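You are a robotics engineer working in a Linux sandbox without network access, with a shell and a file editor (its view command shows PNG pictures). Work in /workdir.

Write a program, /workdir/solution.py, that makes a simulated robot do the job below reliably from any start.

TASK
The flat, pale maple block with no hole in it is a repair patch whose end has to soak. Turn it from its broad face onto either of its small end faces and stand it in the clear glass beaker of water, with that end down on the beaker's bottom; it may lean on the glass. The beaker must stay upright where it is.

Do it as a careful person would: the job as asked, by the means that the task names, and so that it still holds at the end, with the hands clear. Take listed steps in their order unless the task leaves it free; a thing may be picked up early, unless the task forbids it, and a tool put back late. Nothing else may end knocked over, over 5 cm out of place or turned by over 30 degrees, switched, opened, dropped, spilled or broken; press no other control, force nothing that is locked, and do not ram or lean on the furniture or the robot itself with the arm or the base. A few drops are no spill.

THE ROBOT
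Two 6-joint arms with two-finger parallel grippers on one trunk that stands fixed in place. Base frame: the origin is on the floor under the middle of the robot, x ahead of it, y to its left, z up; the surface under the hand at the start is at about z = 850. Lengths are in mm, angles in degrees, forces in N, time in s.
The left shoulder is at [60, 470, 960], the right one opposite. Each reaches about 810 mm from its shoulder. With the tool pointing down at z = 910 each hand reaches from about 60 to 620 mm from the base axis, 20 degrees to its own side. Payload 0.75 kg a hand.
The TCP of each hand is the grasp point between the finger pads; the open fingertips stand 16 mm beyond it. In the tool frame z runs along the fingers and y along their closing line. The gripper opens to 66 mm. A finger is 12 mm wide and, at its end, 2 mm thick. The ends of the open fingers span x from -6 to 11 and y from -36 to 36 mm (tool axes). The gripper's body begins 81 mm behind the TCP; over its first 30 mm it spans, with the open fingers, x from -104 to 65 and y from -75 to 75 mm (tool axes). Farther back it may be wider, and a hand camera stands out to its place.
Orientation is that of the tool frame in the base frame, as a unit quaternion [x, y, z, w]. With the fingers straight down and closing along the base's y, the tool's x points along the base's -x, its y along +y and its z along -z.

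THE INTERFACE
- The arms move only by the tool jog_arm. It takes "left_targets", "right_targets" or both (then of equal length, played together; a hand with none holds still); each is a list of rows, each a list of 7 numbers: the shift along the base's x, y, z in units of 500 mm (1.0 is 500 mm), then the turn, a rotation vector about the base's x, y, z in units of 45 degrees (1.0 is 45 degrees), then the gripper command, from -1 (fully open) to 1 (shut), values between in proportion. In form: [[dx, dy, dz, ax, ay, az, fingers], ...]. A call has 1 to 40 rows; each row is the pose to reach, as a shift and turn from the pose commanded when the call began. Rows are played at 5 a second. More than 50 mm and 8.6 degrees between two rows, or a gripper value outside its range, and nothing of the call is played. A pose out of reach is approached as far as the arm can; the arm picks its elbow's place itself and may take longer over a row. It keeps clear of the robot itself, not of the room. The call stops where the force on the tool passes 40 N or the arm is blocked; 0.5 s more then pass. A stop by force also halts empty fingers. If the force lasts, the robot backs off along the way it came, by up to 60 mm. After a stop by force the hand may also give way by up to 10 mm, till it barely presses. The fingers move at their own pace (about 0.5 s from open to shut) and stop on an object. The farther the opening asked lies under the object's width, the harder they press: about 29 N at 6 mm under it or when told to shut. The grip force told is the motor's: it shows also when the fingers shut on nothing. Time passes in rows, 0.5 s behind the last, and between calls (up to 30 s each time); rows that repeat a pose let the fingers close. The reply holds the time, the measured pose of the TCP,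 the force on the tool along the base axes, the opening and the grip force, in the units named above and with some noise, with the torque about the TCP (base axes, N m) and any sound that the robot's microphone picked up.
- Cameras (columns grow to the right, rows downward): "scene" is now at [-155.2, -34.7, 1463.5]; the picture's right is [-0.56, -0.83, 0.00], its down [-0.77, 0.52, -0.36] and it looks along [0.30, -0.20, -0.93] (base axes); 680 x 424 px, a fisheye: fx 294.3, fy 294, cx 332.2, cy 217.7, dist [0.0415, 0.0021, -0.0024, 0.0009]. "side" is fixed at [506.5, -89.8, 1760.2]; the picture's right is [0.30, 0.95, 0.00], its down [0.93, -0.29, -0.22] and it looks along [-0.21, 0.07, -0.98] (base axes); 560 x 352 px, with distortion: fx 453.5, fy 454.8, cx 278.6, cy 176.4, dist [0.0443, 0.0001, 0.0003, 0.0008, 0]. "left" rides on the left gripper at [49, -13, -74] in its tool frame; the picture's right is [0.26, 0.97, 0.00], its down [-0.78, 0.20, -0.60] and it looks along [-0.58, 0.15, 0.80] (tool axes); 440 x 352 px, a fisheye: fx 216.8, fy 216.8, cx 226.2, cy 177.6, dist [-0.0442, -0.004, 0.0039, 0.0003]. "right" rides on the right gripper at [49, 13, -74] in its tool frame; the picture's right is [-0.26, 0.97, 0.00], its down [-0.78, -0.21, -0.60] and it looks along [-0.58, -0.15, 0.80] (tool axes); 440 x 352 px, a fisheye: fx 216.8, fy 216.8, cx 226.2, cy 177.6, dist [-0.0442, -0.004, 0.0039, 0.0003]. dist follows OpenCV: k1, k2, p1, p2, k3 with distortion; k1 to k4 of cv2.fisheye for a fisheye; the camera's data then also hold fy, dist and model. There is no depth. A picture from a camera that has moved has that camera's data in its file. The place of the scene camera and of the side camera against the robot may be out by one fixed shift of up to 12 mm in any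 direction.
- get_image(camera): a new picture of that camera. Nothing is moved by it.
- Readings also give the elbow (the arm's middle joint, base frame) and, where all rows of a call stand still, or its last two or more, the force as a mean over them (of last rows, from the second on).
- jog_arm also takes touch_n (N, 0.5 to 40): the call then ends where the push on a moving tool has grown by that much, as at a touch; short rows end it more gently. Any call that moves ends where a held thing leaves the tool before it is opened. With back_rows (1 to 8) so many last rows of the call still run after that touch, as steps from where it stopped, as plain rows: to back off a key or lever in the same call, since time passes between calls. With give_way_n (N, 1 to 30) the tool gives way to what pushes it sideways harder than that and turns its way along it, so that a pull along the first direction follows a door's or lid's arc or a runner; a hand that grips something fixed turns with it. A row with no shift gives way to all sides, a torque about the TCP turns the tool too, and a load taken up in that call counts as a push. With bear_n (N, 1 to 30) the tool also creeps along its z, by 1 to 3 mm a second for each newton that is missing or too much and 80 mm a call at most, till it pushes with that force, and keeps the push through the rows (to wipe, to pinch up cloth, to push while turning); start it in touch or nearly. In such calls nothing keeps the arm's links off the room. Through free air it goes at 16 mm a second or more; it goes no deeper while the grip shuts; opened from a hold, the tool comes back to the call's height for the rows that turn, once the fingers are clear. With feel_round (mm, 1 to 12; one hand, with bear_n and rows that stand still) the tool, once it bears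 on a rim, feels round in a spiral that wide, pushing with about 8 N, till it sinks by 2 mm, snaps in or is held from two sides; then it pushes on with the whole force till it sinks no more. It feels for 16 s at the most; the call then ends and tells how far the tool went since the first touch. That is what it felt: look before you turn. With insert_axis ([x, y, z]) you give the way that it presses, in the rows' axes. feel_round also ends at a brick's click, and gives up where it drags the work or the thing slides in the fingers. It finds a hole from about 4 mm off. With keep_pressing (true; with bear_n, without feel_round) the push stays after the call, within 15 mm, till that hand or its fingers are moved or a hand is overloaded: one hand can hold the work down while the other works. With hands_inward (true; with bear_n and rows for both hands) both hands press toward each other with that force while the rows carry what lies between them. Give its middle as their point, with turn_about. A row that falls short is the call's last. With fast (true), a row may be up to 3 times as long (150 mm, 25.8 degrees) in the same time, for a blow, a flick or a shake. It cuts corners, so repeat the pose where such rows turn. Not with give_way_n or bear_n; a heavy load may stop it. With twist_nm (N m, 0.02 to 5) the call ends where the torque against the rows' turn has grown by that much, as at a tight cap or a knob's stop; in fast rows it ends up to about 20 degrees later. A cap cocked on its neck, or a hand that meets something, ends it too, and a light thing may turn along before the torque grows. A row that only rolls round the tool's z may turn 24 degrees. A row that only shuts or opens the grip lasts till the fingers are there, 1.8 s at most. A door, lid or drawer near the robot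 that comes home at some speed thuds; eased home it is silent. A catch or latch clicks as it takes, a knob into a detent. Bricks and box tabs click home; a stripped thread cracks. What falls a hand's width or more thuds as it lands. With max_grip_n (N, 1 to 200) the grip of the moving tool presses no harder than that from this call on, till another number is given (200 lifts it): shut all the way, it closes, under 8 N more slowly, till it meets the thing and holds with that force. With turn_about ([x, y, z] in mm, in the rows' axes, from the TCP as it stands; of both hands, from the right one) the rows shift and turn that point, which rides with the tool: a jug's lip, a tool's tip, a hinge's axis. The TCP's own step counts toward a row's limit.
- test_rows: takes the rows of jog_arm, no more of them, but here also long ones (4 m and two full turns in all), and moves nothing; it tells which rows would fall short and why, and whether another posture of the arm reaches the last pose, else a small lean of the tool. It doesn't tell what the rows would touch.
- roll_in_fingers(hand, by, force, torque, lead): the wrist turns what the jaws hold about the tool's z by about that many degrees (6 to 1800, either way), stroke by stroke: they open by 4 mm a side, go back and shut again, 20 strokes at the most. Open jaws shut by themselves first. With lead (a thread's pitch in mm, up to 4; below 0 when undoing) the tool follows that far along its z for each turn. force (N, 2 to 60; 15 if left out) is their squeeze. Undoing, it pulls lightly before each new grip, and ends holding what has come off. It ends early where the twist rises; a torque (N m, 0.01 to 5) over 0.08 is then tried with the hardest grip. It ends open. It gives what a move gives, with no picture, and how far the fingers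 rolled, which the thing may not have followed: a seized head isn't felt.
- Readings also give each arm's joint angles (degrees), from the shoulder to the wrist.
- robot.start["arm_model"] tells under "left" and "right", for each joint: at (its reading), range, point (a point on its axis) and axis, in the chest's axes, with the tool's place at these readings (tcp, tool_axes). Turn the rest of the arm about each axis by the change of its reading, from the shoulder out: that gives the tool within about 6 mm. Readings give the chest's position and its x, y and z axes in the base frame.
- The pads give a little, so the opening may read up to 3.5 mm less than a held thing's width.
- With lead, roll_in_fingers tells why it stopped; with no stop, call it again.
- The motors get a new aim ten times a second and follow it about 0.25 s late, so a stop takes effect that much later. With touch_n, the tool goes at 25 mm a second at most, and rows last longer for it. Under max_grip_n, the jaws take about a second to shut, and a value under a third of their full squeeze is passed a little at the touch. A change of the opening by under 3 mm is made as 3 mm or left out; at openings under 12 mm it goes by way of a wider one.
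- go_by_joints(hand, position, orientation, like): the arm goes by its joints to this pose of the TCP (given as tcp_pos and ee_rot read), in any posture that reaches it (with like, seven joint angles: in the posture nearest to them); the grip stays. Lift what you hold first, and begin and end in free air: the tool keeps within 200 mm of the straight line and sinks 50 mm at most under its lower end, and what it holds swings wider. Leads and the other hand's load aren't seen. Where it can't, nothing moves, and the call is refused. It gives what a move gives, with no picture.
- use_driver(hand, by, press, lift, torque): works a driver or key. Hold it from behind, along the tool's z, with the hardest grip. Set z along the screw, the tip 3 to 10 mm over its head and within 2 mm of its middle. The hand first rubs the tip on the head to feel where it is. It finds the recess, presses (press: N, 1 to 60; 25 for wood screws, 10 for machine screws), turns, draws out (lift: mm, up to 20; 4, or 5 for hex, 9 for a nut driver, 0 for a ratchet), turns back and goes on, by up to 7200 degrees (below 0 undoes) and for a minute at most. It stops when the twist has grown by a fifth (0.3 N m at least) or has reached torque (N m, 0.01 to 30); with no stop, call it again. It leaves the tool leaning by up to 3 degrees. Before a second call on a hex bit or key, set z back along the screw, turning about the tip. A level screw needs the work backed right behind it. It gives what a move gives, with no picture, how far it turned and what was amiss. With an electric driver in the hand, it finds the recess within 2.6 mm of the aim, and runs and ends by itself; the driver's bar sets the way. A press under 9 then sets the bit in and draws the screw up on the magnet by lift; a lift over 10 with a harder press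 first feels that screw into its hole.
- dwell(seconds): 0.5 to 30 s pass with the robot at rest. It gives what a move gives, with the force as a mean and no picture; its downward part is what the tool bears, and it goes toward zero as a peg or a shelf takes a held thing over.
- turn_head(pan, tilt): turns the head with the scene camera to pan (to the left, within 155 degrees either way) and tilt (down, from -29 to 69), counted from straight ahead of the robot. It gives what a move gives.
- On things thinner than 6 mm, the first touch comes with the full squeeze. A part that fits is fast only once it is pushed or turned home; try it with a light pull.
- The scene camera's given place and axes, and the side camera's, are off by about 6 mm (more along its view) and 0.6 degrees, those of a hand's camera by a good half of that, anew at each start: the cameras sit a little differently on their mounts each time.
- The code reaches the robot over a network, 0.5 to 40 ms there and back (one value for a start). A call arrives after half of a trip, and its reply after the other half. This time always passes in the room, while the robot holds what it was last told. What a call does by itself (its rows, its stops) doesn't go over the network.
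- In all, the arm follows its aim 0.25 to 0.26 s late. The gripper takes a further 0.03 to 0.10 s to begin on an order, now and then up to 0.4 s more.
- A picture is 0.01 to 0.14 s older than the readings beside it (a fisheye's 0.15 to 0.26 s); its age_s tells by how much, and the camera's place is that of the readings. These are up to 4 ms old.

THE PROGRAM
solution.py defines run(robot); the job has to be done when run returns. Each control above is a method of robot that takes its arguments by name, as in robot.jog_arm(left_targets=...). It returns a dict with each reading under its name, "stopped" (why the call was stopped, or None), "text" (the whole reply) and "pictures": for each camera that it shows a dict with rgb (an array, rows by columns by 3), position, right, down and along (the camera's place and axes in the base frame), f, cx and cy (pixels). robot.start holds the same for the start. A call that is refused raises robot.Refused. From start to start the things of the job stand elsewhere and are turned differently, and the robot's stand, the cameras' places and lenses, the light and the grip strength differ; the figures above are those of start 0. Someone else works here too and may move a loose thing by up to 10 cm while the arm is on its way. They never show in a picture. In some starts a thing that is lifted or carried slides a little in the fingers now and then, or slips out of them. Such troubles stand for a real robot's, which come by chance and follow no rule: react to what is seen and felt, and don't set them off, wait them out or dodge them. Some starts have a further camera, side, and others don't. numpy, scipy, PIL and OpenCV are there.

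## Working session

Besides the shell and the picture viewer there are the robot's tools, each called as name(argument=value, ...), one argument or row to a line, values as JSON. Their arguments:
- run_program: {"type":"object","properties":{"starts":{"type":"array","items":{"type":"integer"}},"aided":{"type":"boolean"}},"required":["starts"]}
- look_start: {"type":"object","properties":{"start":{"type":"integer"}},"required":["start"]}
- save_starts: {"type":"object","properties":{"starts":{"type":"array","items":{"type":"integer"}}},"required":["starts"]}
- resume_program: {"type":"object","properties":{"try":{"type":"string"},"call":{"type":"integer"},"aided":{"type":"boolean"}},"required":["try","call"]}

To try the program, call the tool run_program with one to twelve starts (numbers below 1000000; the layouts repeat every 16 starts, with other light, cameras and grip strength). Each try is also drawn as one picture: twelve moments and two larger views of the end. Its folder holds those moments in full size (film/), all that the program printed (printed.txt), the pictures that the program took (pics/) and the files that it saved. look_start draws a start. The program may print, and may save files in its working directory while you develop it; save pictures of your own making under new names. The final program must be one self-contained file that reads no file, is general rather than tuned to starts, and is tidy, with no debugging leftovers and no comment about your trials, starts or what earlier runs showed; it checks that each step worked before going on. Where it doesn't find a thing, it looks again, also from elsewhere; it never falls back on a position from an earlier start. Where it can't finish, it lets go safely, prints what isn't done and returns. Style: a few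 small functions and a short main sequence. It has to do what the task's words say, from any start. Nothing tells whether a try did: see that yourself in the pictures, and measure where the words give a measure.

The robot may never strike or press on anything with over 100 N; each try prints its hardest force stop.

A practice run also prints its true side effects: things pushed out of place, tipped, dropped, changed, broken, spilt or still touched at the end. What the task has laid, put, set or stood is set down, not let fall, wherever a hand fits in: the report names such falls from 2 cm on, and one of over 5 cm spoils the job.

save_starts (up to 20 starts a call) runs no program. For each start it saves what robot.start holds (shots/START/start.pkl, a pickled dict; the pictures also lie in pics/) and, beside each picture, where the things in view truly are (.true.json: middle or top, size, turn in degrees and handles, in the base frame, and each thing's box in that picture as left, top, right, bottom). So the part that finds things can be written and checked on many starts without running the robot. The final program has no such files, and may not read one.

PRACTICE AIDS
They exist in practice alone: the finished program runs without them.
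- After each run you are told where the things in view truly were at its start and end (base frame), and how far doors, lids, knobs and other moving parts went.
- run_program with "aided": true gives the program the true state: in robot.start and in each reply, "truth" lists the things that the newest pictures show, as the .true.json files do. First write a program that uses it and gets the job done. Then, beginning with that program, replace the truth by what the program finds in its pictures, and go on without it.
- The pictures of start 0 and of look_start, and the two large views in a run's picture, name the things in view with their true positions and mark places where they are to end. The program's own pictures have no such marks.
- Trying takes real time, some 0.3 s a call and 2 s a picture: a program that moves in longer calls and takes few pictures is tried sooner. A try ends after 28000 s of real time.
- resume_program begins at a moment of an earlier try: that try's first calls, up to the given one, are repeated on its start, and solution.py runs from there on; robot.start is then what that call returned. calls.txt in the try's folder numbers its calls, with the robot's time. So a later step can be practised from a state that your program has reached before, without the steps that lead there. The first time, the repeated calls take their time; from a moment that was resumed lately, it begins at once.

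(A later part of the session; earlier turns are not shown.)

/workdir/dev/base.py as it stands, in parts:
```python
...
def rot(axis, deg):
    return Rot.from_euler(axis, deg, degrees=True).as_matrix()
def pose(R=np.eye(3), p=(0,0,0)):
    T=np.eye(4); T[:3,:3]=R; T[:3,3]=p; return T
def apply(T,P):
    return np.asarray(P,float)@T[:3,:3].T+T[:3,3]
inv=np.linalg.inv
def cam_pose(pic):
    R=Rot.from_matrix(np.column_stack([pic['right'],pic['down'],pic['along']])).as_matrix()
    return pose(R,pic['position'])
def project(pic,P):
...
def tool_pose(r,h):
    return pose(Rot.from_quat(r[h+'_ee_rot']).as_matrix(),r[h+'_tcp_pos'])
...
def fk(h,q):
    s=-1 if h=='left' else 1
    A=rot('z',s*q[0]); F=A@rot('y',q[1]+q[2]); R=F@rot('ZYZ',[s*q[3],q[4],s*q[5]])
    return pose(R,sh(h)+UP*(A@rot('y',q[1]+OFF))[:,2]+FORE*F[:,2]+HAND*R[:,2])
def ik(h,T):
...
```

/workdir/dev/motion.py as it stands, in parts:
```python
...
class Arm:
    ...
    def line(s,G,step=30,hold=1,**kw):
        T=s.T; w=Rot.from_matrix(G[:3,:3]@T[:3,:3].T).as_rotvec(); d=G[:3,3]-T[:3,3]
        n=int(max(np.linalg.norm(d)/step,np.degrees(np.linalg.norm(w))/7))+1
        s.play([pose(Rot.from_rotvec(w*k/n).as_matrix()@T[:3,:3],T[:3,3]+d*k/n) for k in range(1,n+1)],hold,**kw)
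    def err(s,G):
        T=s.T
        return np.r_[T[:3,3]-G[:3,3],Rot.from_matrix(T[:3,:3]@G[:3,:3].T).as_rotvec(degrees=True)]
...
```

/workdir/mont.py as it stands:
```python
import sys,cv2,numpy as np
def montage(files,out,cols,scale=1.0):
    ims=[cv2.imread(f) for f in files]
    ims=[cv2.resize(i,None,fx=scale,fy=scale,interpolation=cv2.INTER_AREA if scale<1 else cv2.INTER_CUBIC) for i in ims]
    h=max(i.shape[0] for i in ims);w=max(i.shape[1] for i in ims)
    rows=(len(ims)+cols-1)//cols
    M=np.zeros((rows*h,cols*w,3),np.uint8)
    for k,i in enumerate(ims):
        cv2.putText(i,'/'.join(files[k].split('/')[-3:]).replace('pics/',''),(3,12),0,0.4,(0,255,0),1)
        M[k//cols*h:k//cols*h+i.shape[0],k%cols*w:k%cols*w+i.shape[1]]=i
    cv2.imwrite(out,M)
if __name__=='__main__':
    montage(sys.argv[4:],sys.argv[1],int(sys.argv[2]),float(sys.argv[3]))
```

View /workdir/runs/002_start4/film.png

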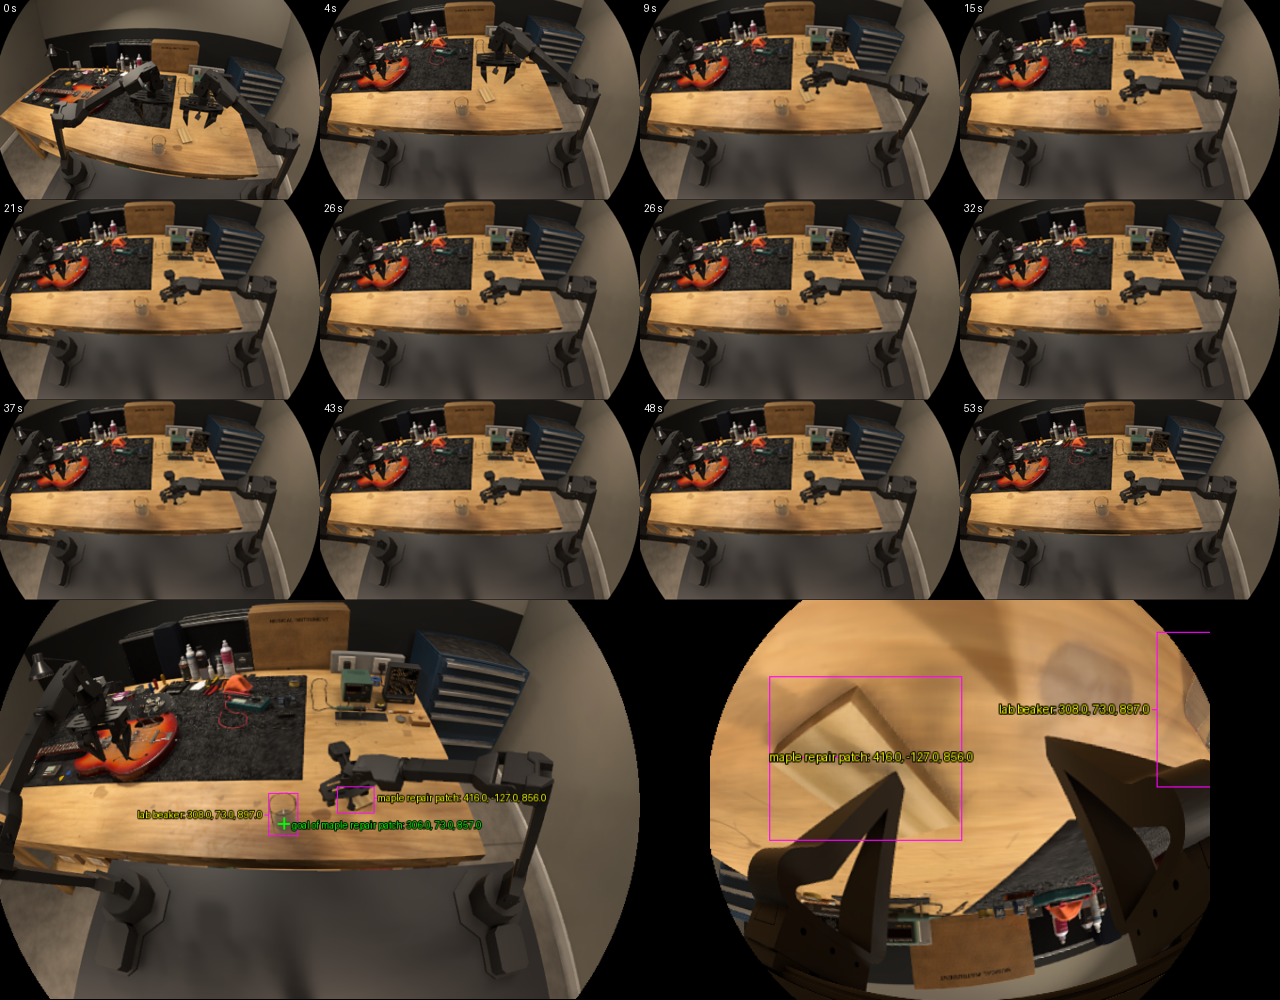

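```bash
cd /workdir/dev && python3 -c "
import pickle
for tag,cam,r,rr in pickle.load(open('../runs/002_start4/log.pkl','rb')):
    print(tag,rr['clock'],[(t['name'],t['centre'],t['yaw'],t.get('box')) for t in r['truth']], r['pictures'][cam]['age_s'],list(rr.keys()))
" | cut -c1-250
cat > e2.py <<'E'
def run(robot):
    R=Arm(robot,'right');L=Arm(robot,'left')
    L.line(pose(L.T[:3,:3],[280,430,1150]))
    C=[R.T]
    rec=[]
    def go(G,n=None,waits=3,tag=''):
        T=C[0]; w=Rot.from_matrix(G[:3,:3]@T[:3,:3].T).as_rotvec(degrees=True); d=G[:3,3]-T[:3,3]
        n=n or int(max(np.linalg.norm(d)/30,np.linalg.norm(w)/7))+1
        R.r=robot.jog_arm(right_targets=[[*(d*k/n/500).tolist(),*(w*k/n/45).tolist(),-1] for k in range(1,n+1)])
        C[0]=G
        qc=min(ik('right',G),key=lambda q:np.abs(q-R.q).sum())
        for i in range(waits+1):
            if i: R.r=robot.dwell(seconds=0.5)
            qm=min(ik('right',R.T),key=lambda q:np.abs(q-R.q).sum())
            rec.append((tag,R.r['clock'],qc,R.q,R.T,G,R.r['right_force']))
            if i in(0,1,waits): print(tag,i,R.r['clock'],'dq',np.round(R.q-qc,2).tolist(),'e',R.err(G),R.r['right_force'])
    Rg=rot('z',30)@rot('y',158)
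    G=pose(Rg,[380,-150,1020]); go(G,tag='in',waits=6)
    for d in ([0,0,-70],[0,0,70],[30,0,0],[-30,0,0],[0,30,0],[0,-30,0],[0,0,-20],[0,0,-20],[0,0,-5],[0,0,5]):
        G=pose(Rg,G[:3,3]+d); go(G,tag=str(d))
    pickle.dump(rec,open('rec.pkl','wb'))
E
cat base.py motion.py e2.py > ../solution.py
```

```text
scene 0.0 [('maple repair patch', [433.0, -62.0, 856.0], -157.0, None), ('lab beaker', [308.0, 73.0, 897.0], 177.0, None)] 0.255 ['stopped', 'text', 'clock', 'left_tcp_pos', 'left_ee_rot', 'left_force', 'left_ft_torque', 'left_width', 'left_grasp_for
h150 8.1 [('maple repair patch', [433.0, -62.0, 856.0], -157.0, None), ('lab beaker', [308.0, 73.0, 897.0], 177.0, None)] 0.196 ['stopped', 'text', 'clock', 'left_tcp_pos', 'left_ee_rot', 'left_force', 'left_ft_torque', 'left_width', 'left_grasp_forc
h80 11.3 [('maple repair patch', [433.0, -62.0, 856.0], -157.0, None), ('lab beaker', [308.0, 73.0, 897.0], 177.0, None)] 0.191 ['stopped', 'text', 'clock', 'left_tcp_pos', 'left_ee_rot', 'left_force', 'left_ft_torque', 'left_width', 'left_grasp_forc
h40 14.3 [('maple repair patch', [416.0, -127.0, 856.0], -152.0, None), ('lab beaker', [308.0, 73.0, 897.0], 177.0, None)] 0.198 ['stopped', 'text', 'clock', 'left_tcp_pos', 'left_ee_rot', 'left_force', 'left_ft_torque', 'left_width', 'left_grasp_for
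h25 17.0 [('maple repair patch', [416.0, -127.0, 856.0], -152.0, None), ('lab beaker', [308.0, 73.0, 897.0], 177.0, None)] 0.194 ['stopped', 'text', 'clock', 'left_tcp_pos', 'left_ee_rot', 'left_force', 'left_ft_torque', 'left_width', 'left_grasp_for
```

run_program(
  starts=[1],
  aided=true,
)

```text
start 1: the program ran to its end; ended at 50 s after 48 calls; force stops 0; side effects: none; picture: runs/003_start1/film.png
truly, at the start (base frame, mm): maple repair patch middle [395.0, -110.0, 856.0], turned 84.0 degrees; lab beaker middle [376.0, 80.0, 897.0], turned 74.0 degrees
truly, at the end (base frame, mm): maple repair patch middle [395.0, -110.0, 856.0], turned 84.0 degrees; lab beaker middle [376.0, 80.0, 897.0], turned 74.0 degrees
23.1 dq [-0.14, -1.04, 0.97, 0.77, -0.14, -0.48] e [-4.8 -2.4  2.   0.6  0.3  0.1] [-9.9, -8.3, -4.0]
[-30, 0, 0] 0 24.1 dq [-0.42, 1.35, 0.04, 0.96, 0.11, -0.75] e [  0.   -0.2 -11.2  -0.7   1.5   0.1] [12.5, 12.2, 2.7]
[-30, 0, 0] 1 25.1 dq [-0.32, 1.25, 0.24, 0.96, 0.11, -0.75] e [ -0.6  -0.7 -11.3  -0.7   1.5   0.1] [11.5, 12.0, 2.3]
[-30, 0, 0] 3 27.1 dq [-0.32, 1.15, 0.34, 0.96, 0.11, -0.65] e [ -0.8  -0.8 -11.2  -0.7   1.5   0.1] [11.0, 11.4, 1.7]
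[0, 30, 0] 0 28.1 dq [-0.38, -1.03, 1.3, 0.88, -0.35, -0.73] e [-3.1 -4.7  1.2  0.5  0.4  0.1] [-8.3, -11.6, -4.7]
[0, 30, 0] 1 29.1 dq [-0.38, -0.93, 1.1, 0.88, -0.35, -0.73] e [-2.7 -3.9  1.1  0.5  0.4  0.1] [-8.7, -11.0, -4.4]
[0, 30, 0] 3 31.1 dq [-0.38, -0.93, 1.0, 0.88, -0.35, -0.73] e [-2.6 -3.6  1.3  0.5  0.4  0.1] [-7.3, -9.3, -3.6]
[0, -30, 0] 0 32.1 dq [-0.12, 1.45, -0.06, 0.76, 0.11, -0.45] e [ -0.8   1.5 -11.3  -0.7   1.5   0.2] [10.2, 13.7, 2.7]
[0, -30, 0] 1 33.1 dq [-0.12, 1.35, 0.14, 0.76, 0.11, -0.45] e [ -1.1   0.6 -11.7  -0.7   1.5   0.2] [9.7, 13.3, 2.6]
[0, -30, 0] 3 35.1 dq [-0.12, 1.25, 0.24, 0.76, 0.11, -0.45] e [ -1.2   0.3 -11.6  -0.7   1.5   0.2] [10.4, 11.3, 1.2]
[0, 0, -20] 0 35.8 dq [-0.22, 0.52, -0.01, 1.07, 0.26, -0.94] e [-1.9  0.  -4.5 -0.1  1.1  0.4] [6.8, 8.0, 2.9]
[0, 0, -20] 1 36.9 dq [-0.22, 0.52, 0.19, 1.07, 0.16, -0.94] e [-1.9 -0.4 -5.3 -0.1  1.1  0.3] [6.6, 8.3, 3.2]
[0, 0, -20] 3 38.9 dq [-0.22, 0.52, 0.29, 1.07, 0.06, -0.94] e [-1.9 -0.7 -5.4 -0.3  1.2  0.2] [5.6, 7.5, 1.7]
[0, 0, -20] 0 39.6 dq [-0.22, -0.44, 0.1, 1.14, 0.37, -1.08] e [-2.4 -1.2  2.4  0.4  0.6  0.4] [3.1, 4.1, 5.0]
[0, 0, -20] 1 40.6 dq [-0.22, -0.44, 0.3, 1.04, 0.17, -0.98] e [-2.7 -1.9  1.4  0.4  0.5  0.3] [1.2, 2.3, 2.5]
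[0, 0, -20] 3 42.7 dq [-0.22, -0.44, 0.4, 1.04, 0.17, -0.98] e [-2.6 -2.   1.1  0.4  0.5  0.3] [-0.3, 1.4, 2.6]
[0, 0, -5] 0 43.4 dq [-0.22, -0.71, 0.16, 1.04, 0.27, -1.04] e [-2.2 -1.2  4.6  0.7  0.3  0.3] [1.6, 1.9, 5.4]
[0, 0, -5] 1 44.4 dq [-0.22, -0.71, 0.26, 1.04, 0.17, -0.94] e [-2.1 -1.3  4.1  0.7  0.3  0.3] [1.7, 1.9, 6.3]
[0, 0, -5] 3 46.5 dq [-0.32, -0.71, 0.26, 1.04, 0.07, -0.94] e [-2.2 -1.5  3.5  0.6  0.3  0.2] [0.4, 0.3, 4.7]
[0, 0, 5] 0 47.2 dq [-0.32, -0.44, 0.9, 0.94, -0.23, -0.78] e [-3.2 -3.2 -2.2  0.1  0.7  0.2] [-4.7, -5.7, -3.4]
[0, 0, 5] 1 48.2 dq [-0.32, -0.44, 0.9, 0.94, -0.23, -0.78] e [-3.2 -3.2 -2.   0.1  0.7  0.1] [-4.9, -5.3, -3.5]
[0, 0, 5] 3 50.2 dq [-0.32, -0.44, 0.8, 0.94, -0.13, -0.78] e [-3.  -3.  -1.7  0.1  0.7  0.1] [-3.8, -4.4, -2.7]
```

```bash
cd /workdir; head -14 runs/003_start1/printed.txt; python3 mont.py v/a.png 2 1.5 runs/002_start4/pics/{007,012,016,021}_right.png
```

```text
in 0 4.7 dq [-0.42, 1.05, 0.14, 1.16, 0.51, -0.75] e [-1.3 -1.4 -9.9 -0.6  1.8 -0. ] [10.4, 12.6, 1.7]
in 1 5.7 dq [-0.52, 0.95, 0.34, 1.16, 0.21, -0.85] e [ -0.8  -1.8 -10.3  -0.6   1.7  -0. ] [10.4, 12.8, 1.6]
in 6 10.8 dq [-0.52, 0.85, 0.44, 1.16, 0.21, -0.85] e [ -1.1  -2.4 -10.   -0.6   1.6  -0. ] [8.1, 9.4, 1.0]
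[0, 0, -70] 0 11.9 dq [-0.42, -1.4, 0.33, 1.13, 0.44, -1.05] e [-2.  -3.1  8.   0.8  0.1  0. ] [0.8, 0.2, 4.9]
[0, 0, -70] 1 12.9 dq [-0.42, -1.3, 0.53, 1.13, 0.24, -1.05] e [-2.6 -3.5  6.9  0.8  0.1  0. ] [1.4, -0.1, 6.2]
[0, 0, -70] 3 15.0 dq [-0.42, -1.3, 0.63, 1.13, 0.24, -1.05] e [-2.8 -3.5  6.1  0.7  0.2  0. ] [0.0, -0.6, 5.1]
[0, 0, 70] 0 16.1 dq [-0.42, 0.85, 1.34, 0.76, -0.49, -0.45] e [ -2.2  -3.6 -14.9  -0.9   1.6  -0.1] [2.0, 0.8, -6.8]
[0, 0, 70] 1 17.1 dq [-0.42, 0.85, 1.24, 0.76, -0.29, -0.45] e [ -2.5  -3.5 -14.3  -0.9   1.6  -0.1] [3.0, 1.5, -8.0]
[0, 0, 70] 3 19.1 dq [-0.32, 0.75, 1.14, 0.76, -0.29, -0.45] e [ -2.3  -3.3 -13.3  -0.8   1.6  -0.1] [3.2, 2.8, -6.2]
[30, 0, 0] 0 20.1 dq [-0.04, -1.14, 1.27, 0.77, -0.24, -0.38] e [-5.6 -2.6  1.8  0.4  0.3  0.2] [-10.8, -9.5, -4.3]
[30, 0, 0] 1 21.1 dq [-0.14, -1.04, 1.07, 0.77, -0.14, -0.48] e [-5.1 -2.6  1.8  0.6  0.3  0.2] [-10.8, -10.1, -5.7]
[30, 0, 0] 3 23.1 dq [-0.14, -1.04, 0.97, 0.77, -0.14, -0.48] e [-4.8 -2.4  2.   0.6  0.3  0.1] [-9.9, -8.3, -4.0]
[-30, 0, 0] 0 24.1 dq [-0.42, 1.35, 0.04, 0.96, 0.11, -0.75] e [  0.   -0.2 -11.2  -0.7   1.5   0.1] [12.5, 12.2, 2.7]
[-30, 0, 0] 1 25.1 dq [-0.32, 1.25, 0.24, 0.96, 0.11, -0.75] e [ -0.6  -0.7 -11.3  -0.7   1.5   0.1] [11.5, 12.0, 2.3]
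```

View /workdir/v/a.png

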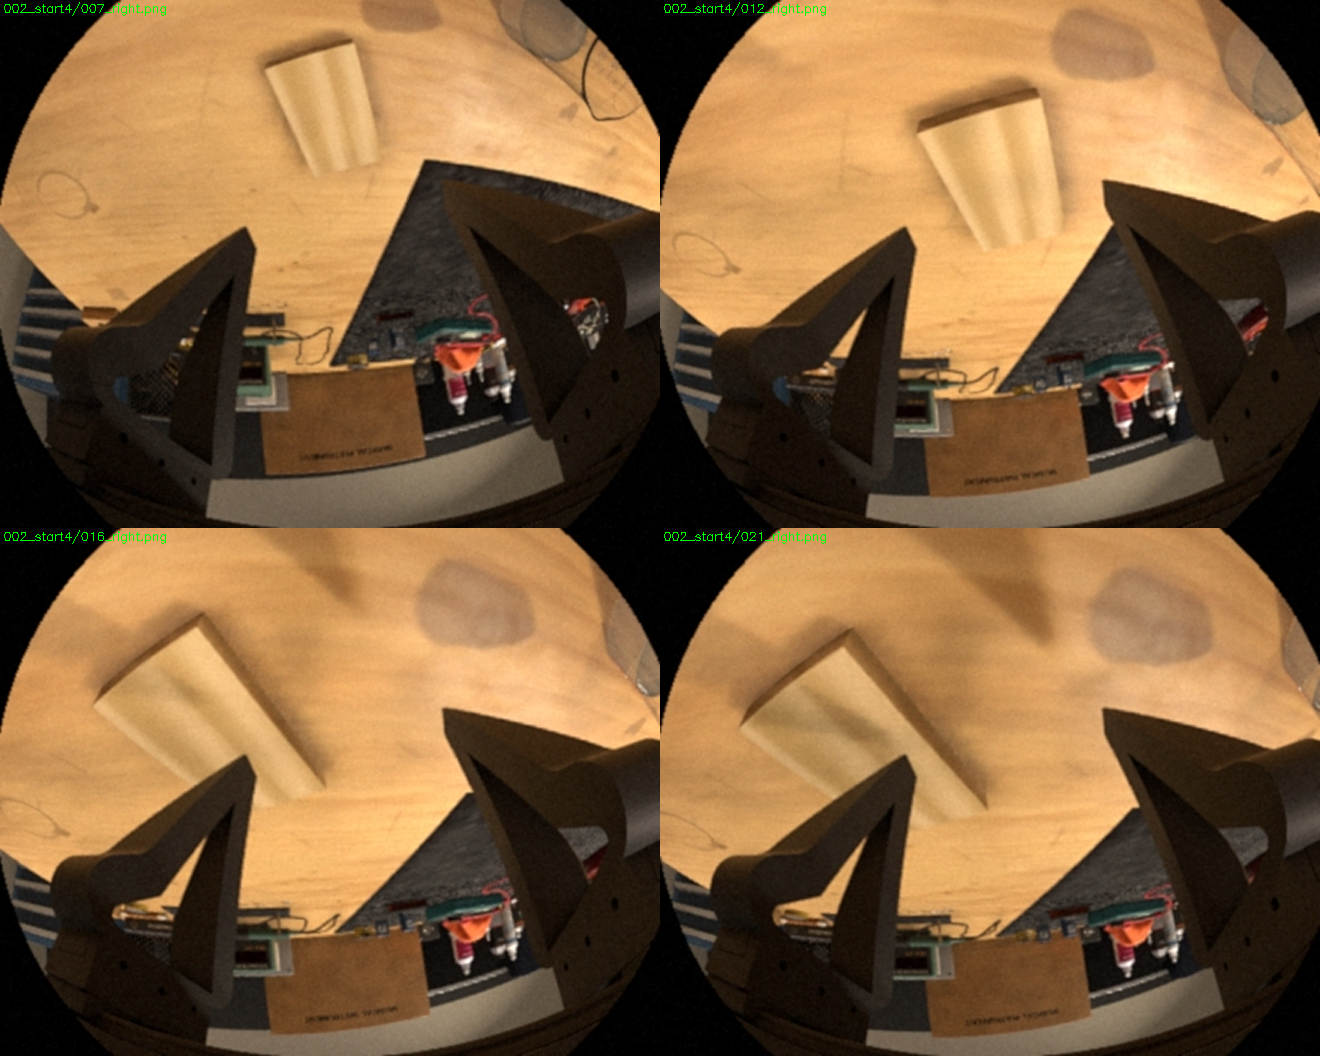

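```bash
cd /workdir; cat > dev/chroma.py <<'E'
import cv2,numpy as np
fs=['runs/002_start4/pics/012_right.png','runs/002_start4/pics/021_right.png','shots/9/pics/000_right.png','shots/1/pics/000_right.png','runs/002_start4/pics/003_scene.png']
rows=[]
for f in fs:
    im=cv2.imread(f)
    im=im[0:230,100:440] if 'scene' not in f else cv2.resize(im[150:265,260:430],None,fx=2,fy=2,interpolation=cv2.INTER_CUBIC)
    L=np.log(cv2.GaussianBlur(im.astype(np.float32),(0,0),0.8)+8)
    B,G,R=L[...,0],L[...,1],L[...,2]
    def n(a,s): return cv2.cvtColor(np.clip(128+(a-np.median(a[im[...,2]>120]))/s*128,0,255).astype(np.uint8),cv2.COLOR_GRAY2BGR)
    rows.append(np.hstack([im,n(G,.5),n(G-R,.15),n(R-B,.4),n(G-.65*R-.35*B,.1)]))
cv2.imwrite('v/a.png',np.vstack(rows))
E
python3 dev/chroma.py
```

```text
(no output)
```

View /workdir/v/a.png

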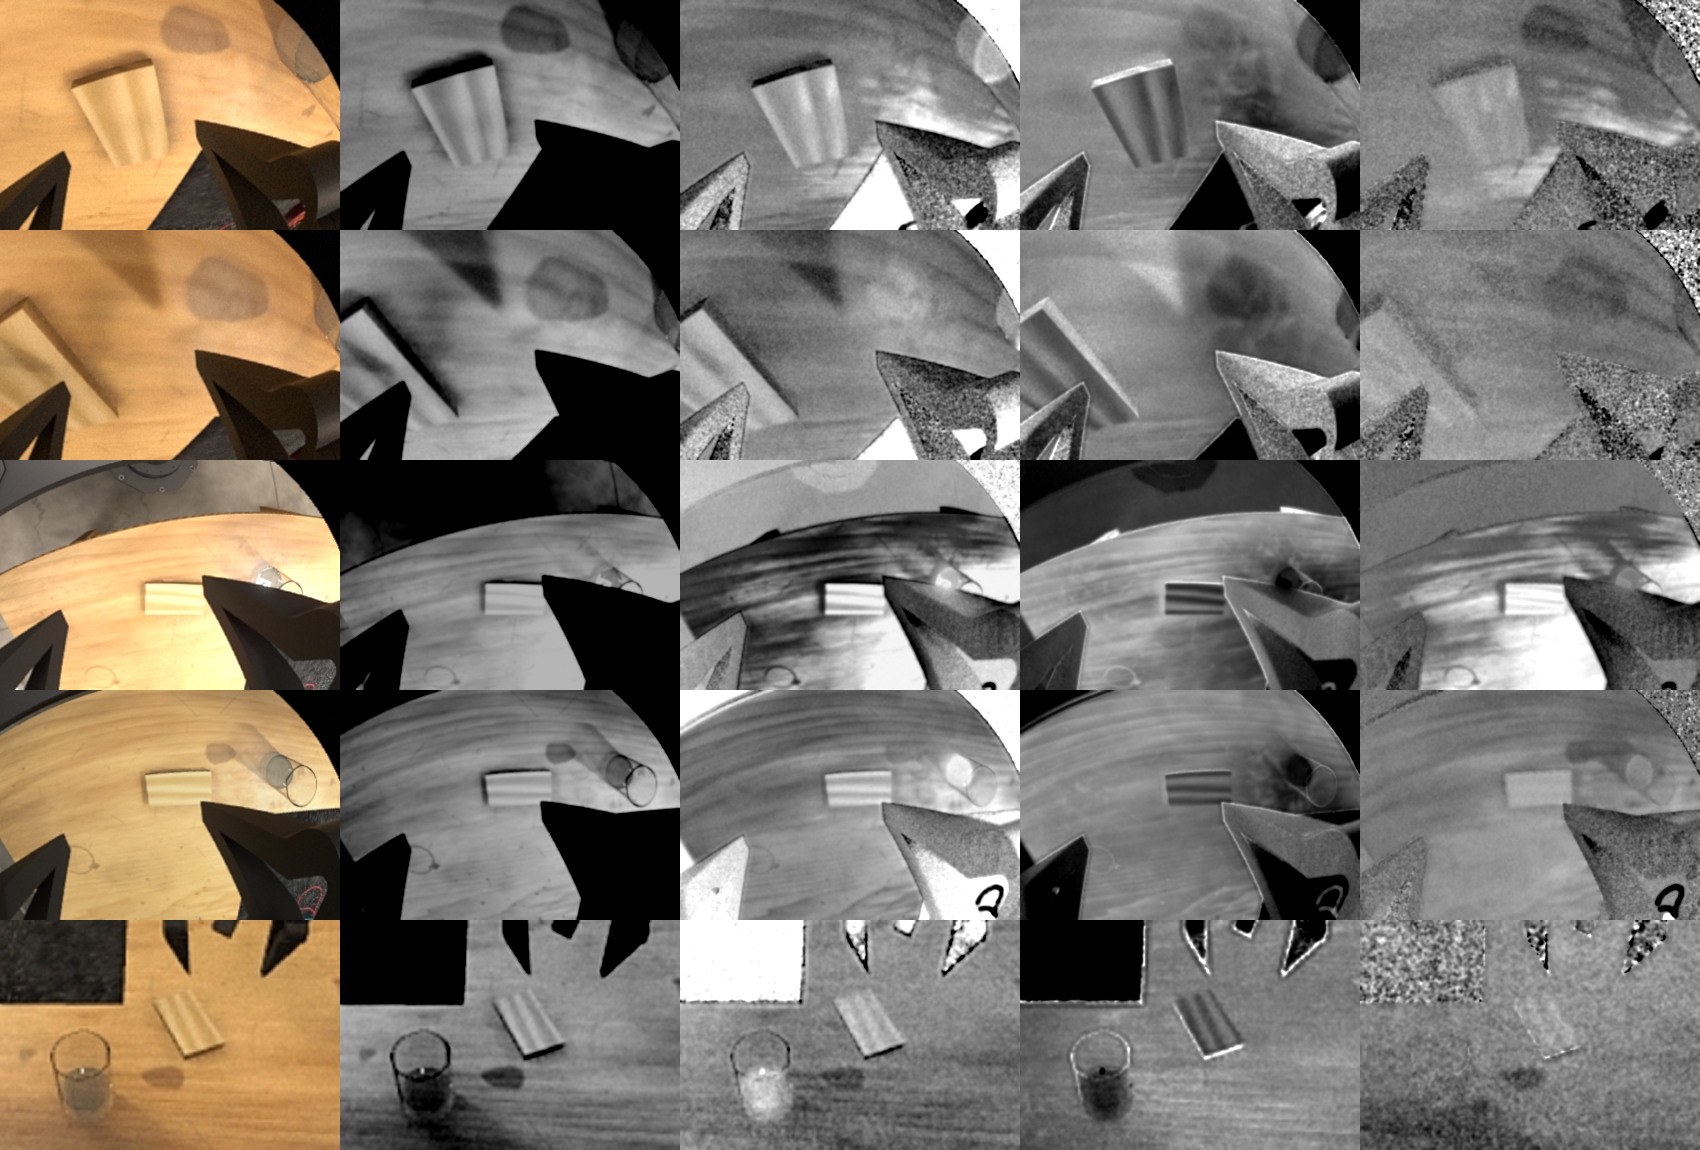

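```bash
cd /workdir/dev && cat > vis.py <<'E'
TABLE=850.
BLOCK=np.array([110.,60.,12.])
RIM_R,RIM_Z,WATER_R,WATER_Z=34.8,94.5,33.,30.
class View:
    def __init__(s,pic):
        s.pic=pic; s.T=cam_pose(pic); s.Ti=inv(s.T)
        rgb=cv2.GaussianBlur(pic['rgb'].astype(np.float32),(0,0),0.7)
        s.log=np.log(rgb+8)
        R,G,B=np.moveaxis(s.log,-1,0)
        warm=(R-B>0.3)&(rgb[...,0]>70)
        s.level=np.median(R[warm]) if warm.any() else 5.
        s.wood=cv2.erode(((R-B>0.12)&(R>s.level-0.75)).astype(np.float32),np.ones((3,3)))
        s.pale=G-R+0.2*G
    def px(s,P): return project(s.pic,apply(s.Ti,P))
    def at(s,img,uv):
        uv=np.asarray(uv,np.float32); f=uv.reshape(-1,uv.shape[-2],2)
        return cv2.remap(img,f,None,cv2.INTER_LINEAR).reshape(uv.shape[:-1]+img.shape[2:])
CELL=2.
def grid(centre,half,z,deg=0):
    a=np.arange(-half,half+1,CELL); X,Y=np.meshgrid(a,a)
    return np.stack([X,Y,0*X],-1)@rot('z',deg).T+[centre[0],centre[1],z]
def shifted(a,dx,dy):
    return np.roll(a,(-int(round(dy/CELL)),-int(round(dx/CELL))),(0,1))
def block_candidates(v,centre,half,n=3):
    best=[]
    P0=grid(centre,half+60,TABLE+BLOCK[2]); uv=v.px(P0)
    f0=v.at(v.pale,uv); w0=v.at(v.wood,uv); N=len(P0); c=(N-1)/2
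    L,W=BLOCK[:2]/2
    for deg in range(0,180,5):
        M=cv2.getRotationMatrix2D((c,c),deg,1)
        f=cv2.warpAffine(f0,M,(N,N)); w=cv2.warpAffine(w0,M,(N,N))
        sides=[]
        for k,(ax,d,ln) in enumerate(((0,L,25),(1,W,49))):
            for sg in(1,-1):
                o=np.array([3.,0] if ax==0 else [0,3.])*sg
                e=shifted(f,*(-o))-shifted(f,*o); ok=shifted(w,*(-o))*shifted(w,*o)
                e=np.clip(e/0.06,-1,1)*ok+0.15*(1-ok)
                e=cv2.dilate(cv2.blur(e,(1,ln) if ax==0 else (ln,1)),np.ones((1,3) if ax==0 else (3,1)))
                sides.append(shifted(e,*(o/3*d)))
        sides=np.array(sides)
        inner=cv2.blur(w,(51,27))
        sc=(sides.mean(0)+0.5*sides.min(0))/1.5-np.clip(0.8-inner,0,1)*2
        sc[:30]=sc[-30:]=-1; sc[:,:30]=sc[:,-30:]=-1
        for _ in range(n):
            j,i=np.unravel_index(sc.argmax(),sc.shape)
            p=rot('z',deg)@[(i-c)*CELL,(j-c)*CELL,0]+[centre[0],centre[1],TABLE+BLOCK[2]/2]
            best.append((float(sc[j,i]),p,deg)); cv2.circle(sc,(int(i),int(j)),20,-1,-1)
    best.sort(key=lambda b:-b[0]); out=[]
    for b in best:
        if all(np.linalg.norm(b[1]-o[1])>45 for o in out): out.append(b)
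    return out[:n]
E
cat > t1.py <<'E'
exec(open('base.py').read());exec(open('vis.py').read())
import pickle,json,time,sys
np.set_printoptions(precision=0,suppress=True,linewidth=150)
for s in range(16):
    d=pickle.load(open(f'../shots/{s}/start.pkl','rb'))
    th={t['name'][:3]:t for t in json.load(open(f'../shots/{s}/pics/000_scene.true.json'))['things']}
    txt=''
    for cam in('scene','right','side'):
        t0=time.time();c=block_candidates(View(d['pictures'][cam]),(430,-40),300)
        txt+=f" | {cam} {c[0][0]:.2f} {c[1][0]:.2f} {(c[0][1]-th['map']['centre'])[:2]} {(c[0][2]-th['map']['yaw']+90)%180-90:.0f}"
    print(s,txt,round(time.time()-t0,2))
E
python3 t1.py
```

```text
0  | scene 0.99 0.50 [5. 4.] -5 | right 0.98 0.40 [ 4. -2.] -5 | side 1.00 0.38 [10.  7.] 0 0.14
1  | scene 0.96 0.45 [-6.  0.] -4 | right 0.92 0.40 [-24.  13.] 1 | side 0.53 0.39 [ 4. 11.] 1 0.16
2  | scene 0.95 0.33 [-1. 13.] -3 | right 1.00 0.35 [-9. 12.] -3 | side 1.00 0.32 [9. 4.] 2 0.14
3  | scene 0.75 0.43 [-11.  -7.] 2 | right 0.87 0.36 [ -4. -15.] 2 | side 0.88 0.42 [-1.  2.] -3 0.15
4  | scene 0.77 0.45 [-2.  3.] -3 | right 0.90 0.52 [-7. -7.] 2 | side 0.35 0.29 [-122.  121.] 87 0.17
5  | scene 1.00 0.40 [-1.  0.] 0 | right 1.00 0.40 [2. 7.] 0 | side 1.00 0.45 [-2.  2.] 0 0.13
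6  | scene 0.75 0.50 [12. 15.] 0 | right 0.78 0.37 [ 27. -30.] -10 | side 1.00 0.36 [2. 2.] 0 0.12
7  | scene 0.58 0.47 [ 2. -3.] 0 | right 0.70 0.41 [  1. -17.] 5 | side 0.39 0.38 [-101.  349.] 45 0.14
8  | scene 0.78 0.38 [3. 0.] -3 | right 0.90 0.49 [ 2. -8.] 2 | side 1.00 0.42 [-6. -4.] -3 0.14
9  | scene 0.94 0.45 [ 6. -5.] 3 | right 0.79 0.49 [3. 5.] -2 | side 1.00 0.42 [ 6. -8.] -2 0.14
10  | scene 0.94 0.49 [-11.  -1.] 0 | right 0.87 0.29 [-2. -9.] 0 | side 1.00 0.40 [-4. -7.] 0 0.15
11  | scene 0.91 0.37 [2. 6.] 0 | right 1.00 0.37 [-6. -7.] 0 | side 0.94 0.37 [3. 9.] 0 0.14
12  | scene 0.97 0.44 [-13.   7.] 1 | right 0.96 0.38 [ -3. -16.] 1 | side 0.63 0.36 [-4. -0.] 1 0.14
13  | scene 0.96 0.53 [-6. 15.] -1 | right 0.81 0.46 [10. -8.] 4 | side 0.91 0.46 [1. 2.] -1 0.14
14  | scene 0.71 0.37 [-0. -3.] -1 | right 0.93 0.34 [10. -3.] -1 | side 0.89 0.38 [-9. -4.] -1 0.13
15  | scene 1.00 0.57 [  4. -19.] -5 | right 1.00 0.35 [ 10. -32.] -5 | side 0.66 0.28 [  7. -11.] 0 0.14
```

```bash
cd /workdir/dev && cat > motion.py <<'E'
import pickle
np.set_printoptions(precision=2,suppress=True,linewidth=170)
def gap(A,B):
    return np.linalg.norm(A[:3,3]-B[:3,3]), np.degrees(Rot.from_matrix(A[:3,:3]@B[:3,:3].T).magnitude())
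class Arm:
    def __init__(s,robot,h):
        s.robot,s.h,s.r,s.grip=robot,h,robot.start,-1.
        s.log=[]; s.moves=[]
        s.band=np.array([.2,1.2,.55,.2,.35,.3]); s.wind=np.zeros(6)
    @property
    def T(s): return tool_pose(s.r,s.h)
    def near(s,T,q):
        return min(ik(s.h,T),key=lambda a:np.abs(a-q).sum(),default=None)
    @property
    def q(s):
        q=np.delete(s.r[s.h+'_joint angles'],2); a=s.near(s.T,q)
        return a if a is not None and np.abs(a-q).max()<1 else q
    def note(s,tag):
        r=s.r;h=s.h
        print(f"{tag:12s} t={r['clock']} p={r[h+'_tcp_pos']} q={s.q.round()} F={r[h+'_force']} w={r[h+'_width']} g={r[h+'_grasp_force']} stop={r['stopped']}")
    def jog(s,qs,q0,**kw):
        C=fk(s.h,q0)
        rows=[]
        for q in qs:
            P=fk(s.h,q)
            rows.append([*((P[:3,3]-C[:3,3])/500).tolist(),*(Rot.from_matrix(P[:3,:3]@C[:3,:3].T).as_rotvec(degrees=True)/45).tolist(),s.grip])
        s.r=s.robot.jog_arm(**{s.h+'_targets':rows},**kw)
    def follow(s,path,hold=2,**kw):
        q0=s.q; prev=q0; wind=s.wind.copy(); cmds=[]; way=np.zeros(6)
        for q in path:
            way=np.where(np.abs(q-prev)>0.03,np.sign(q-prev),way); prev=np.where(np.abs(q-prev)>0.03,q,prev)
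            cmds.append(q+way*s.band)
        cmds=[q0+np.where(np.abs(path[0]-q0)>0.03,np.sign(path[0]-q0),0)*s.band]*(len(path)>1)+cmds+[cmds[-1]]*hold+[path[-1]]
        s.jog(cmds,q0+wind,**kw)
        s.moves.append((q0,path[-1],s.q,wind,way,s.band.copy(),s.r[s.h+'_force'],s.r[s.h+'_ft_torque']))
        moved=(s.q-q0)*way>0.08
        s.wind=np.where(moved,0,path[-1]-s.q)
    def line(s,G,step=30,**kw):
        T=s.T; w=Rot.from_matrix(G[:3,:3]@T[:3,:3].T).as_rotvec(); d=G[:3,3]-T[:3,3]
        n=int(max(np.linalg.norm(d)/step,np.degrees(np.linalg.norm(w))/5))+1
        path=[s.q]
        for k in range(1,n+1): path.append(s.near(pose(Rot.from_rotvec(w*k/n).as_matrix()@T[:3,:3],T[:3,3]+d*k/n),path[-1]))
        s.follow(path[1:],**kw)
    def err(s,G):
        T=s.T
        return np.r_[T[:3,3]-G[:3,3],Rot.from_matrix(T[:3,:3]@G[:3,:3].T).as_rotvec(degrees=True)]
    def fingers(s,g,**kw):
        s.grip=g; s.r=s.robot.jog_arm(**{s.h+'_targets':[[0,0,0,0,0,0,g]]*3},**kw)
    def look(s,cam=None,tag=''):
        r=s.robot.get_image(camera=cam or s.h)
        s.log.append((tag,cam or s.h,r,s.r))
        return r['pictures'][cam or s.h]
    def save(s): pickle.dump((s.log,s.moves),open('log.pkl','wb'))
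E
cat > e3.py <<'E'
def run(robot):
    R=Arm(robot,'right');L=Arm(robot,'left')
    L.line(pose(L.T[:3,:3],[280,430,1150]))
    rng=np.random.default_rng(1)
    Rg=rot('z',30)@rot('y',158)
    G=pose(Rg,[380,-300,960]); R.line(G); R.line(G)
    for g in(-1,-.5,0,.5,-1):
        R.fingers(g);R.look(tag=f'g{g}')
    G0=G
    for sc in [10,10,3,3,3,1,1,1,1,1,10,3,3,1,1,1]:
        G=pose(Rot.from_rotvec(rng.normal(size=3)*sc/600).as_matrix()@R.T[:3,:3],R.T[:3,3]+rng.normal(size=3)*sc)
        R.line(G);m=R.moves[-1];print(sc,R.err(G).round(1),m[2]-m[1],R.r['right_force'])
    R.save()
E
cat base.py motion.py e3.py > ../solution.py
```

```text
(no output)
```

run_program(
  starts=[1,2,3],
  aided=true,
)

```text
start 1: the program ran to its end; ended at 36 s after 29 calls; force stops 0; side effects: none; picture: runs/004_start1/film.png
truly, at the start (base frame, mm): maple repair patch middle [395.0, -110.0, 856.0], turned 84.0 degrees; lab beaker middle [376.0, 80.0, 897.0], turned 74.0 degrees
truly, at the end (base frame, mm): maple repair patch middle [395.0, -110.0, 856.0], turned 84.0 degrees; lab beaker middle [376.0, 80.0, 897.0], turned 74.0 degrees
10 [-3.2 -0.2  1.4 -0.2  0.1  0. ] [ 0.42 -0.55  0.22 -0.45  0.49  0.64] [-3.7, -0.9, -2.4]
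10 [ 2.5 -0.6 -2.   0.1  0.3  0.3] [-0.53  0.59 -0.25  0.6  -0.12 -1.15] [3.9, 2.8, 0.9]
3 [-0.2  1.3  0.3  0.4  0.1 -0.4] [ 0.06  0.01 -0.04  0.31 -0.07  0.39] [1.3, 0.5, -2.7]
3 [-2.3  2.  -0.4  0.3  0.2  0. ] [ 0.32 -0.13  0.21  0.33 -0.06  0.19] [2.0, 2.4, -0.8]
3 [-0.2 -0.8  2.   0.2 -0.4 -0.2] [-0.05 -0.52  0.24 -0.1  -0.2   0.22] [3.5, 2.7, 1.8]
1 [ 1.7  1.5 -1.4 -0.  -0.1  0.2] [ 0.09  0.46 -0.19 -0.08 -0.34 -0.06] [2.3, 1.6, -1.9]
1 [-0.2 -0.8  1.2  0.  -0.3  0.1] [-0.04 -0.35  0.2  -0.11 -0.16 -0.09] [2.5, -0.2, 0.0]
1 [-1.4  0.4 -1.  -0.   0.2  0.1] [ 0.13 -0.02  0.17  0.08  0.03 -0.02] [-2.3, -1.7, -4.1]
1 [-1.6  0.5 -0.3  0.2  0.5 -0.1] [ 0.02 -0.02  0.01  0.43  0.33 -0.06] [-4.5, -3.4, -5.1]
1 [ 0.8 -0.1  1.6  0.1 -0.1 -0.1] [-0.09 -0.05 -0.25  0.04  0.18 -0.03] [-0.4, 1.3, -0.3]
10 [ 1.   0.   1.8 -0.1 -0.1  0.1] [-0.06 -0.01 -0.34 -0.06  0.3  -0.15] [-3.8, -1.4, -2.6]
3 [ 0.5  0.1 -1.9 -0.4  0.2 -0.2] [ 0.16  0.45 -0.17 -0.46  0.12  0.53] [-1.2, -0.2, -2.4]
3 [-0.3 -0.6 -0.2  0.2  0.2  0.1] [-0.28 -0.04  0.05  0.56  0.07 -0.61] [-0.6, 1.0, -3.4]
1 [-1.   0.3  0.4 -0.1 -0.1 -0.2] [ 0.27 -0.18  0.11 -0.33  0.02  0.64] [7.1, 4.9, 1.8]
1 [-0.2 -0.  -0.5 -0.1  0.   0.1] [ 0.04  0.05  0.02 -0.08  0.03  0.01] [4.2, 3.8, -0.7]
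1 [-1.2 -0.7 -2.1 -0.   0.2  0. ] [-0.04  0.03  0.36  0.15 -0.17 -0.12] [1.1, 0.9, -1.5]

start 2: the program ran to its end; ended at 37 s after 29 calls; force stops 0; side effects: none; picture: runs/004_start2/film.png
truly, at the start (base frame, mm): maple repair patch middle [323.0, -94.0, 856.0], turned 178.0 degrees; lab beaker middle [425.0, 91.0, 897.0], turned 70.0 degrees
truly, at the end (base frame, mm): maple repair patch middle [323.0, -94.0, 856.0], turned 178.0 degrees; lab beaker middle [425.0, 91.0, 897.0], turned 70.0 degrees
10 [-2.   0.6  2.4  0.1 -0.7 -0.5] [ 0.56 -0.77  0.45 -0.78 -0.33  1.41] [-6.8, -6.5, -4.9]
10 [ 2.   0.6 -2.2 -0.2  0.7  0.3] [-0.28  0.88 -0.64  0.5   0.44 -0.81] [0.0, 0.4, -1.6]
3 [ 0.8 -0.6 -1.9 -0.1 -0.  -0.3] [-0.08  0.23  0.15 -0.16 -0.35  0.27] [-3.4, 0.0, -4.6]
3 [ 0.2 -0.4  0.1  0.1  0.2 -0. ] [-0.18  0.04 -0.08  0.27  0.13 -0.28] [3.2, 1.2, -3.0]
3 [-0.6 -1.4  3.8  0.2 -0.6  0.1] [-0.14 -0.82  0.22 -0.02 -0.   -0.27] [1.7, 4.4, 2.1]
1 [ 1.5  0.8 -2.4 -0.3  0.2  0. ] [ 0.1   0.64 -0.27 -0.28 -0.03  0.19] [7.3, 3.7, 1.6]
1 [-0.2 -1.6  2.7  0.  -0.6 -0.1] [-0.05 -0.63  0.24 -0.36 -0.11  0.15] [-3.9, -4.2, -2.0]
1 [-0.5  1.  -0.1  0.  -0.   0.1] [ 0.18  0.    0.02 -0.03 -0.05  0.09] [-6.7, -3.3, -4.6]
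1 [-1.   0.2  0.   0.2  0.3 -0.1] [-0.08 -0.05 -0.    0.45  0.23 -0.19] [2.2, 0.6, 0.4]
1 [ 0.  -0.4  1.3 -0.2 -0.  -0.1] [ 0.07 -0.09 -0.18 -0.28  0.34  0.29] [-2.4, -1.2, -3.4]
10 [-1.1 -0.8 -0.9 -0.3 -0.   0.4] [ 0.04 -0.14  0.32 -0.13 -0.09 -0.34] [-3.1, -1.8, -2.3]
3 [ 0.  -1.2 -4.3 -0.5  0.6 -0.2] [-0.1   0.65  0.01 -0.15  0.18  0.15] [0.3, -1.0, -3.0]
3 [ 0.1  1.3  1.6  0.1 -0.2 -0.1] [ 0.25 -0.12 -0.15 -0.19  0.02  0.44] [-4.2, -4.6, -5.3]
1 [ 1.5  0.   3.   0.3 -0.6 -0. ] [-0.1  -0.35 -0.09 -0.09 -0.25 -0.03] [0.4, -0.9, -1.1]
1 [ 1.5  0.4  2.4 -0.  -0.2 -0.1] [-0.01  0.03 -0.5  -0.16  0.38  0.12] [3.2, -0.5, 3.8]
1 [-2.3 -0.8 -6.5 -0.7  0.8  0.7] [ 0.06  0.58  0.51  0.11 -0.12 -0.67] [0.5, 0.9, -4.2]

start 3: the program ran to its end; ended at 37 s after 29 calls; force stops 0; side effects: none; picture: runs/004_start3/film.png
truly, at the start (base frame, mm): maple repair patch middle [414.0, -118.0, 856.0], turned -42.0 degrees; lab beaker middle [446.0, 165.0, 897.0], turned -77.0 degrees
truly, at the end (base frame, mm): maple repair patch middle [414.0, -118.0, 856.0], turned -42.0 degrees; lab beaker middle [446.0, 165.0, 897.0], turned -77.0 degrees
10 [-1.4 -1.1  1.5  0.4 -0.4 -0.1] [-0.11 -0.69  0.52  0.19 -0.32 -0.14] [-3.6, -4.0, -3.6]
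10 [ 1.   0.7 -2.3 -0.2  0.6 -0.4] [ 0.02  0.69 -0.39  0.01  0.29  0.45] [4.2, 1.7, -3.2]
3 [ 0.5 -0.7 -0.4  0.1  0.1  0.1] [-0.28  0.09 -0.02  0.34  0.01 -0.57] [5.8, 2.5, -1.1]
3 [ 0.4  1.1  0.5  0.2 -0.2  0.1] [ 0.1   0.02 -0.06  0.04 -0.19  0.01] [10.7, 5.7, 2.9]
3 [-0.4 -0.2  3.3  0.4 -0.4  0.1] [-0.11 -0.62  0.1   0.28 -0.04 -0.29] [2.7, 2.0, 3.7]
1 [-0.1 -0.5 -4.8 -0.5  0.3  0. ] [ 0.1   0.51  0.32 -0.39 -0.36  0.25] [-1.0, -1.3, -5.0]
1 [-1.2 -0.9  2.3 -0.2 -0.3 -0.1] [ 0.19 -0.5   0.09 -0.49  0.3   0.48] [0.9, -0.3, -0.2]
1 [-1.8  0.3 -1.5  0.1  0.3  0. ] [ 0.08 -0.02  0.26  0.27  0.02 -0.07] [-4.0, -2.0, -5.0]
1 [-0.6  0.9  0.6  0.3  0.4  0.1] [-0.09  0.03 -0.19  0.63  0.32 -0.42] [-6.4, -2.8, -4.7]
1 [ 0.9 -0.4  1.3 -0.2 -0.3 -0.1] [ 0.09 -0.05 -0.18 -0.52  0.11  0.45] [0.1, 1.6, -1.3]
10 [ 1.9 -1.7  2.3 -0.4 -0.2 -0.2] [-0.19 -0.02 -0.45 -0.48  0.53  0.19] [1.9, 0.4, 4.4]
3 [-1.8 -0.1 -5.5 -0.4  0.8  0.2] [ 0.07  0.59  0.31  0.19 -0.04 -0.23] [4.1, 2.5, -1.9]
3 [ 0.4 -0.4  1.1  0.3 -0.1 -0.1] [-0.24 -0.19  0.01  0.36 -0.07 -0.35] [-1.2, -1.0, -4.2]
1 [-0.9  1.   3.6  0.5 -0.7 -0.1] [ 0.29 -0.74  0.22 -0.19 -0.28  0.56] [-0.2, 0.3, -0.3]
1 [ 0.2  0.3  1.2  0.1  0.1 -0. ] [-0.08 -0.03 -0.23  0.26  0.28 -0.2 ] [-0.9, -0.3, 2.6]
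1 [-0.8 -1.2 -5.2 -0.5  0.3 -0.1] [ 0.08  0.49  0.46 -0.41 -0.35  0.34] [3.4, 2.1, -3.9]
```

```bash
cd /workdir/dev && cat > e4.py <<'E'
def run(robot):
    R=Arm(robot,'right');L=Arm(robot,'left')
    L.line(pose(L.T[:3,:3],[280,430,1150]))
    rec=[]
    for G in(pose(rot('z',30)@rot('y',158),[380,-300,980]),pose(rot('z',65)@rot('y',112)@rot('z',180),[430,50,1100])):
        qc=ik('right',G)[0]
        R.r=robot.go_by_joints(hand='right',position=G[:3,3].tolist(),orientation=Rot.from_matrix(G[:3,:3]).as_quat().tolist(),like=np.insert(qc,2,0).tolist())
        print(R.r['clock'],R.q-qc)
        for d in [3]+[-.5]*8+[.5]*8+[-3,3,-3,3,0,0,-1.2,0,0]:
            qn=qc+d*np.array([.4,1,-.6,.6,.6,.6])
            R.jog([qn]*2,qc);qc=qn
            rec.append((qc,R.q,R.r['right_force'],R.r['right_ft_torque']))
            print(f'{d:5.1f}',R.q-qc,R.q-rec[0][1] if 0 else '',R.r['right_force'])
    pickle.dump(rec,open('rec.pkl','wb'))
E
cat base.py motion.py e4.py > ../solution.py
```

```text
(no output)
```

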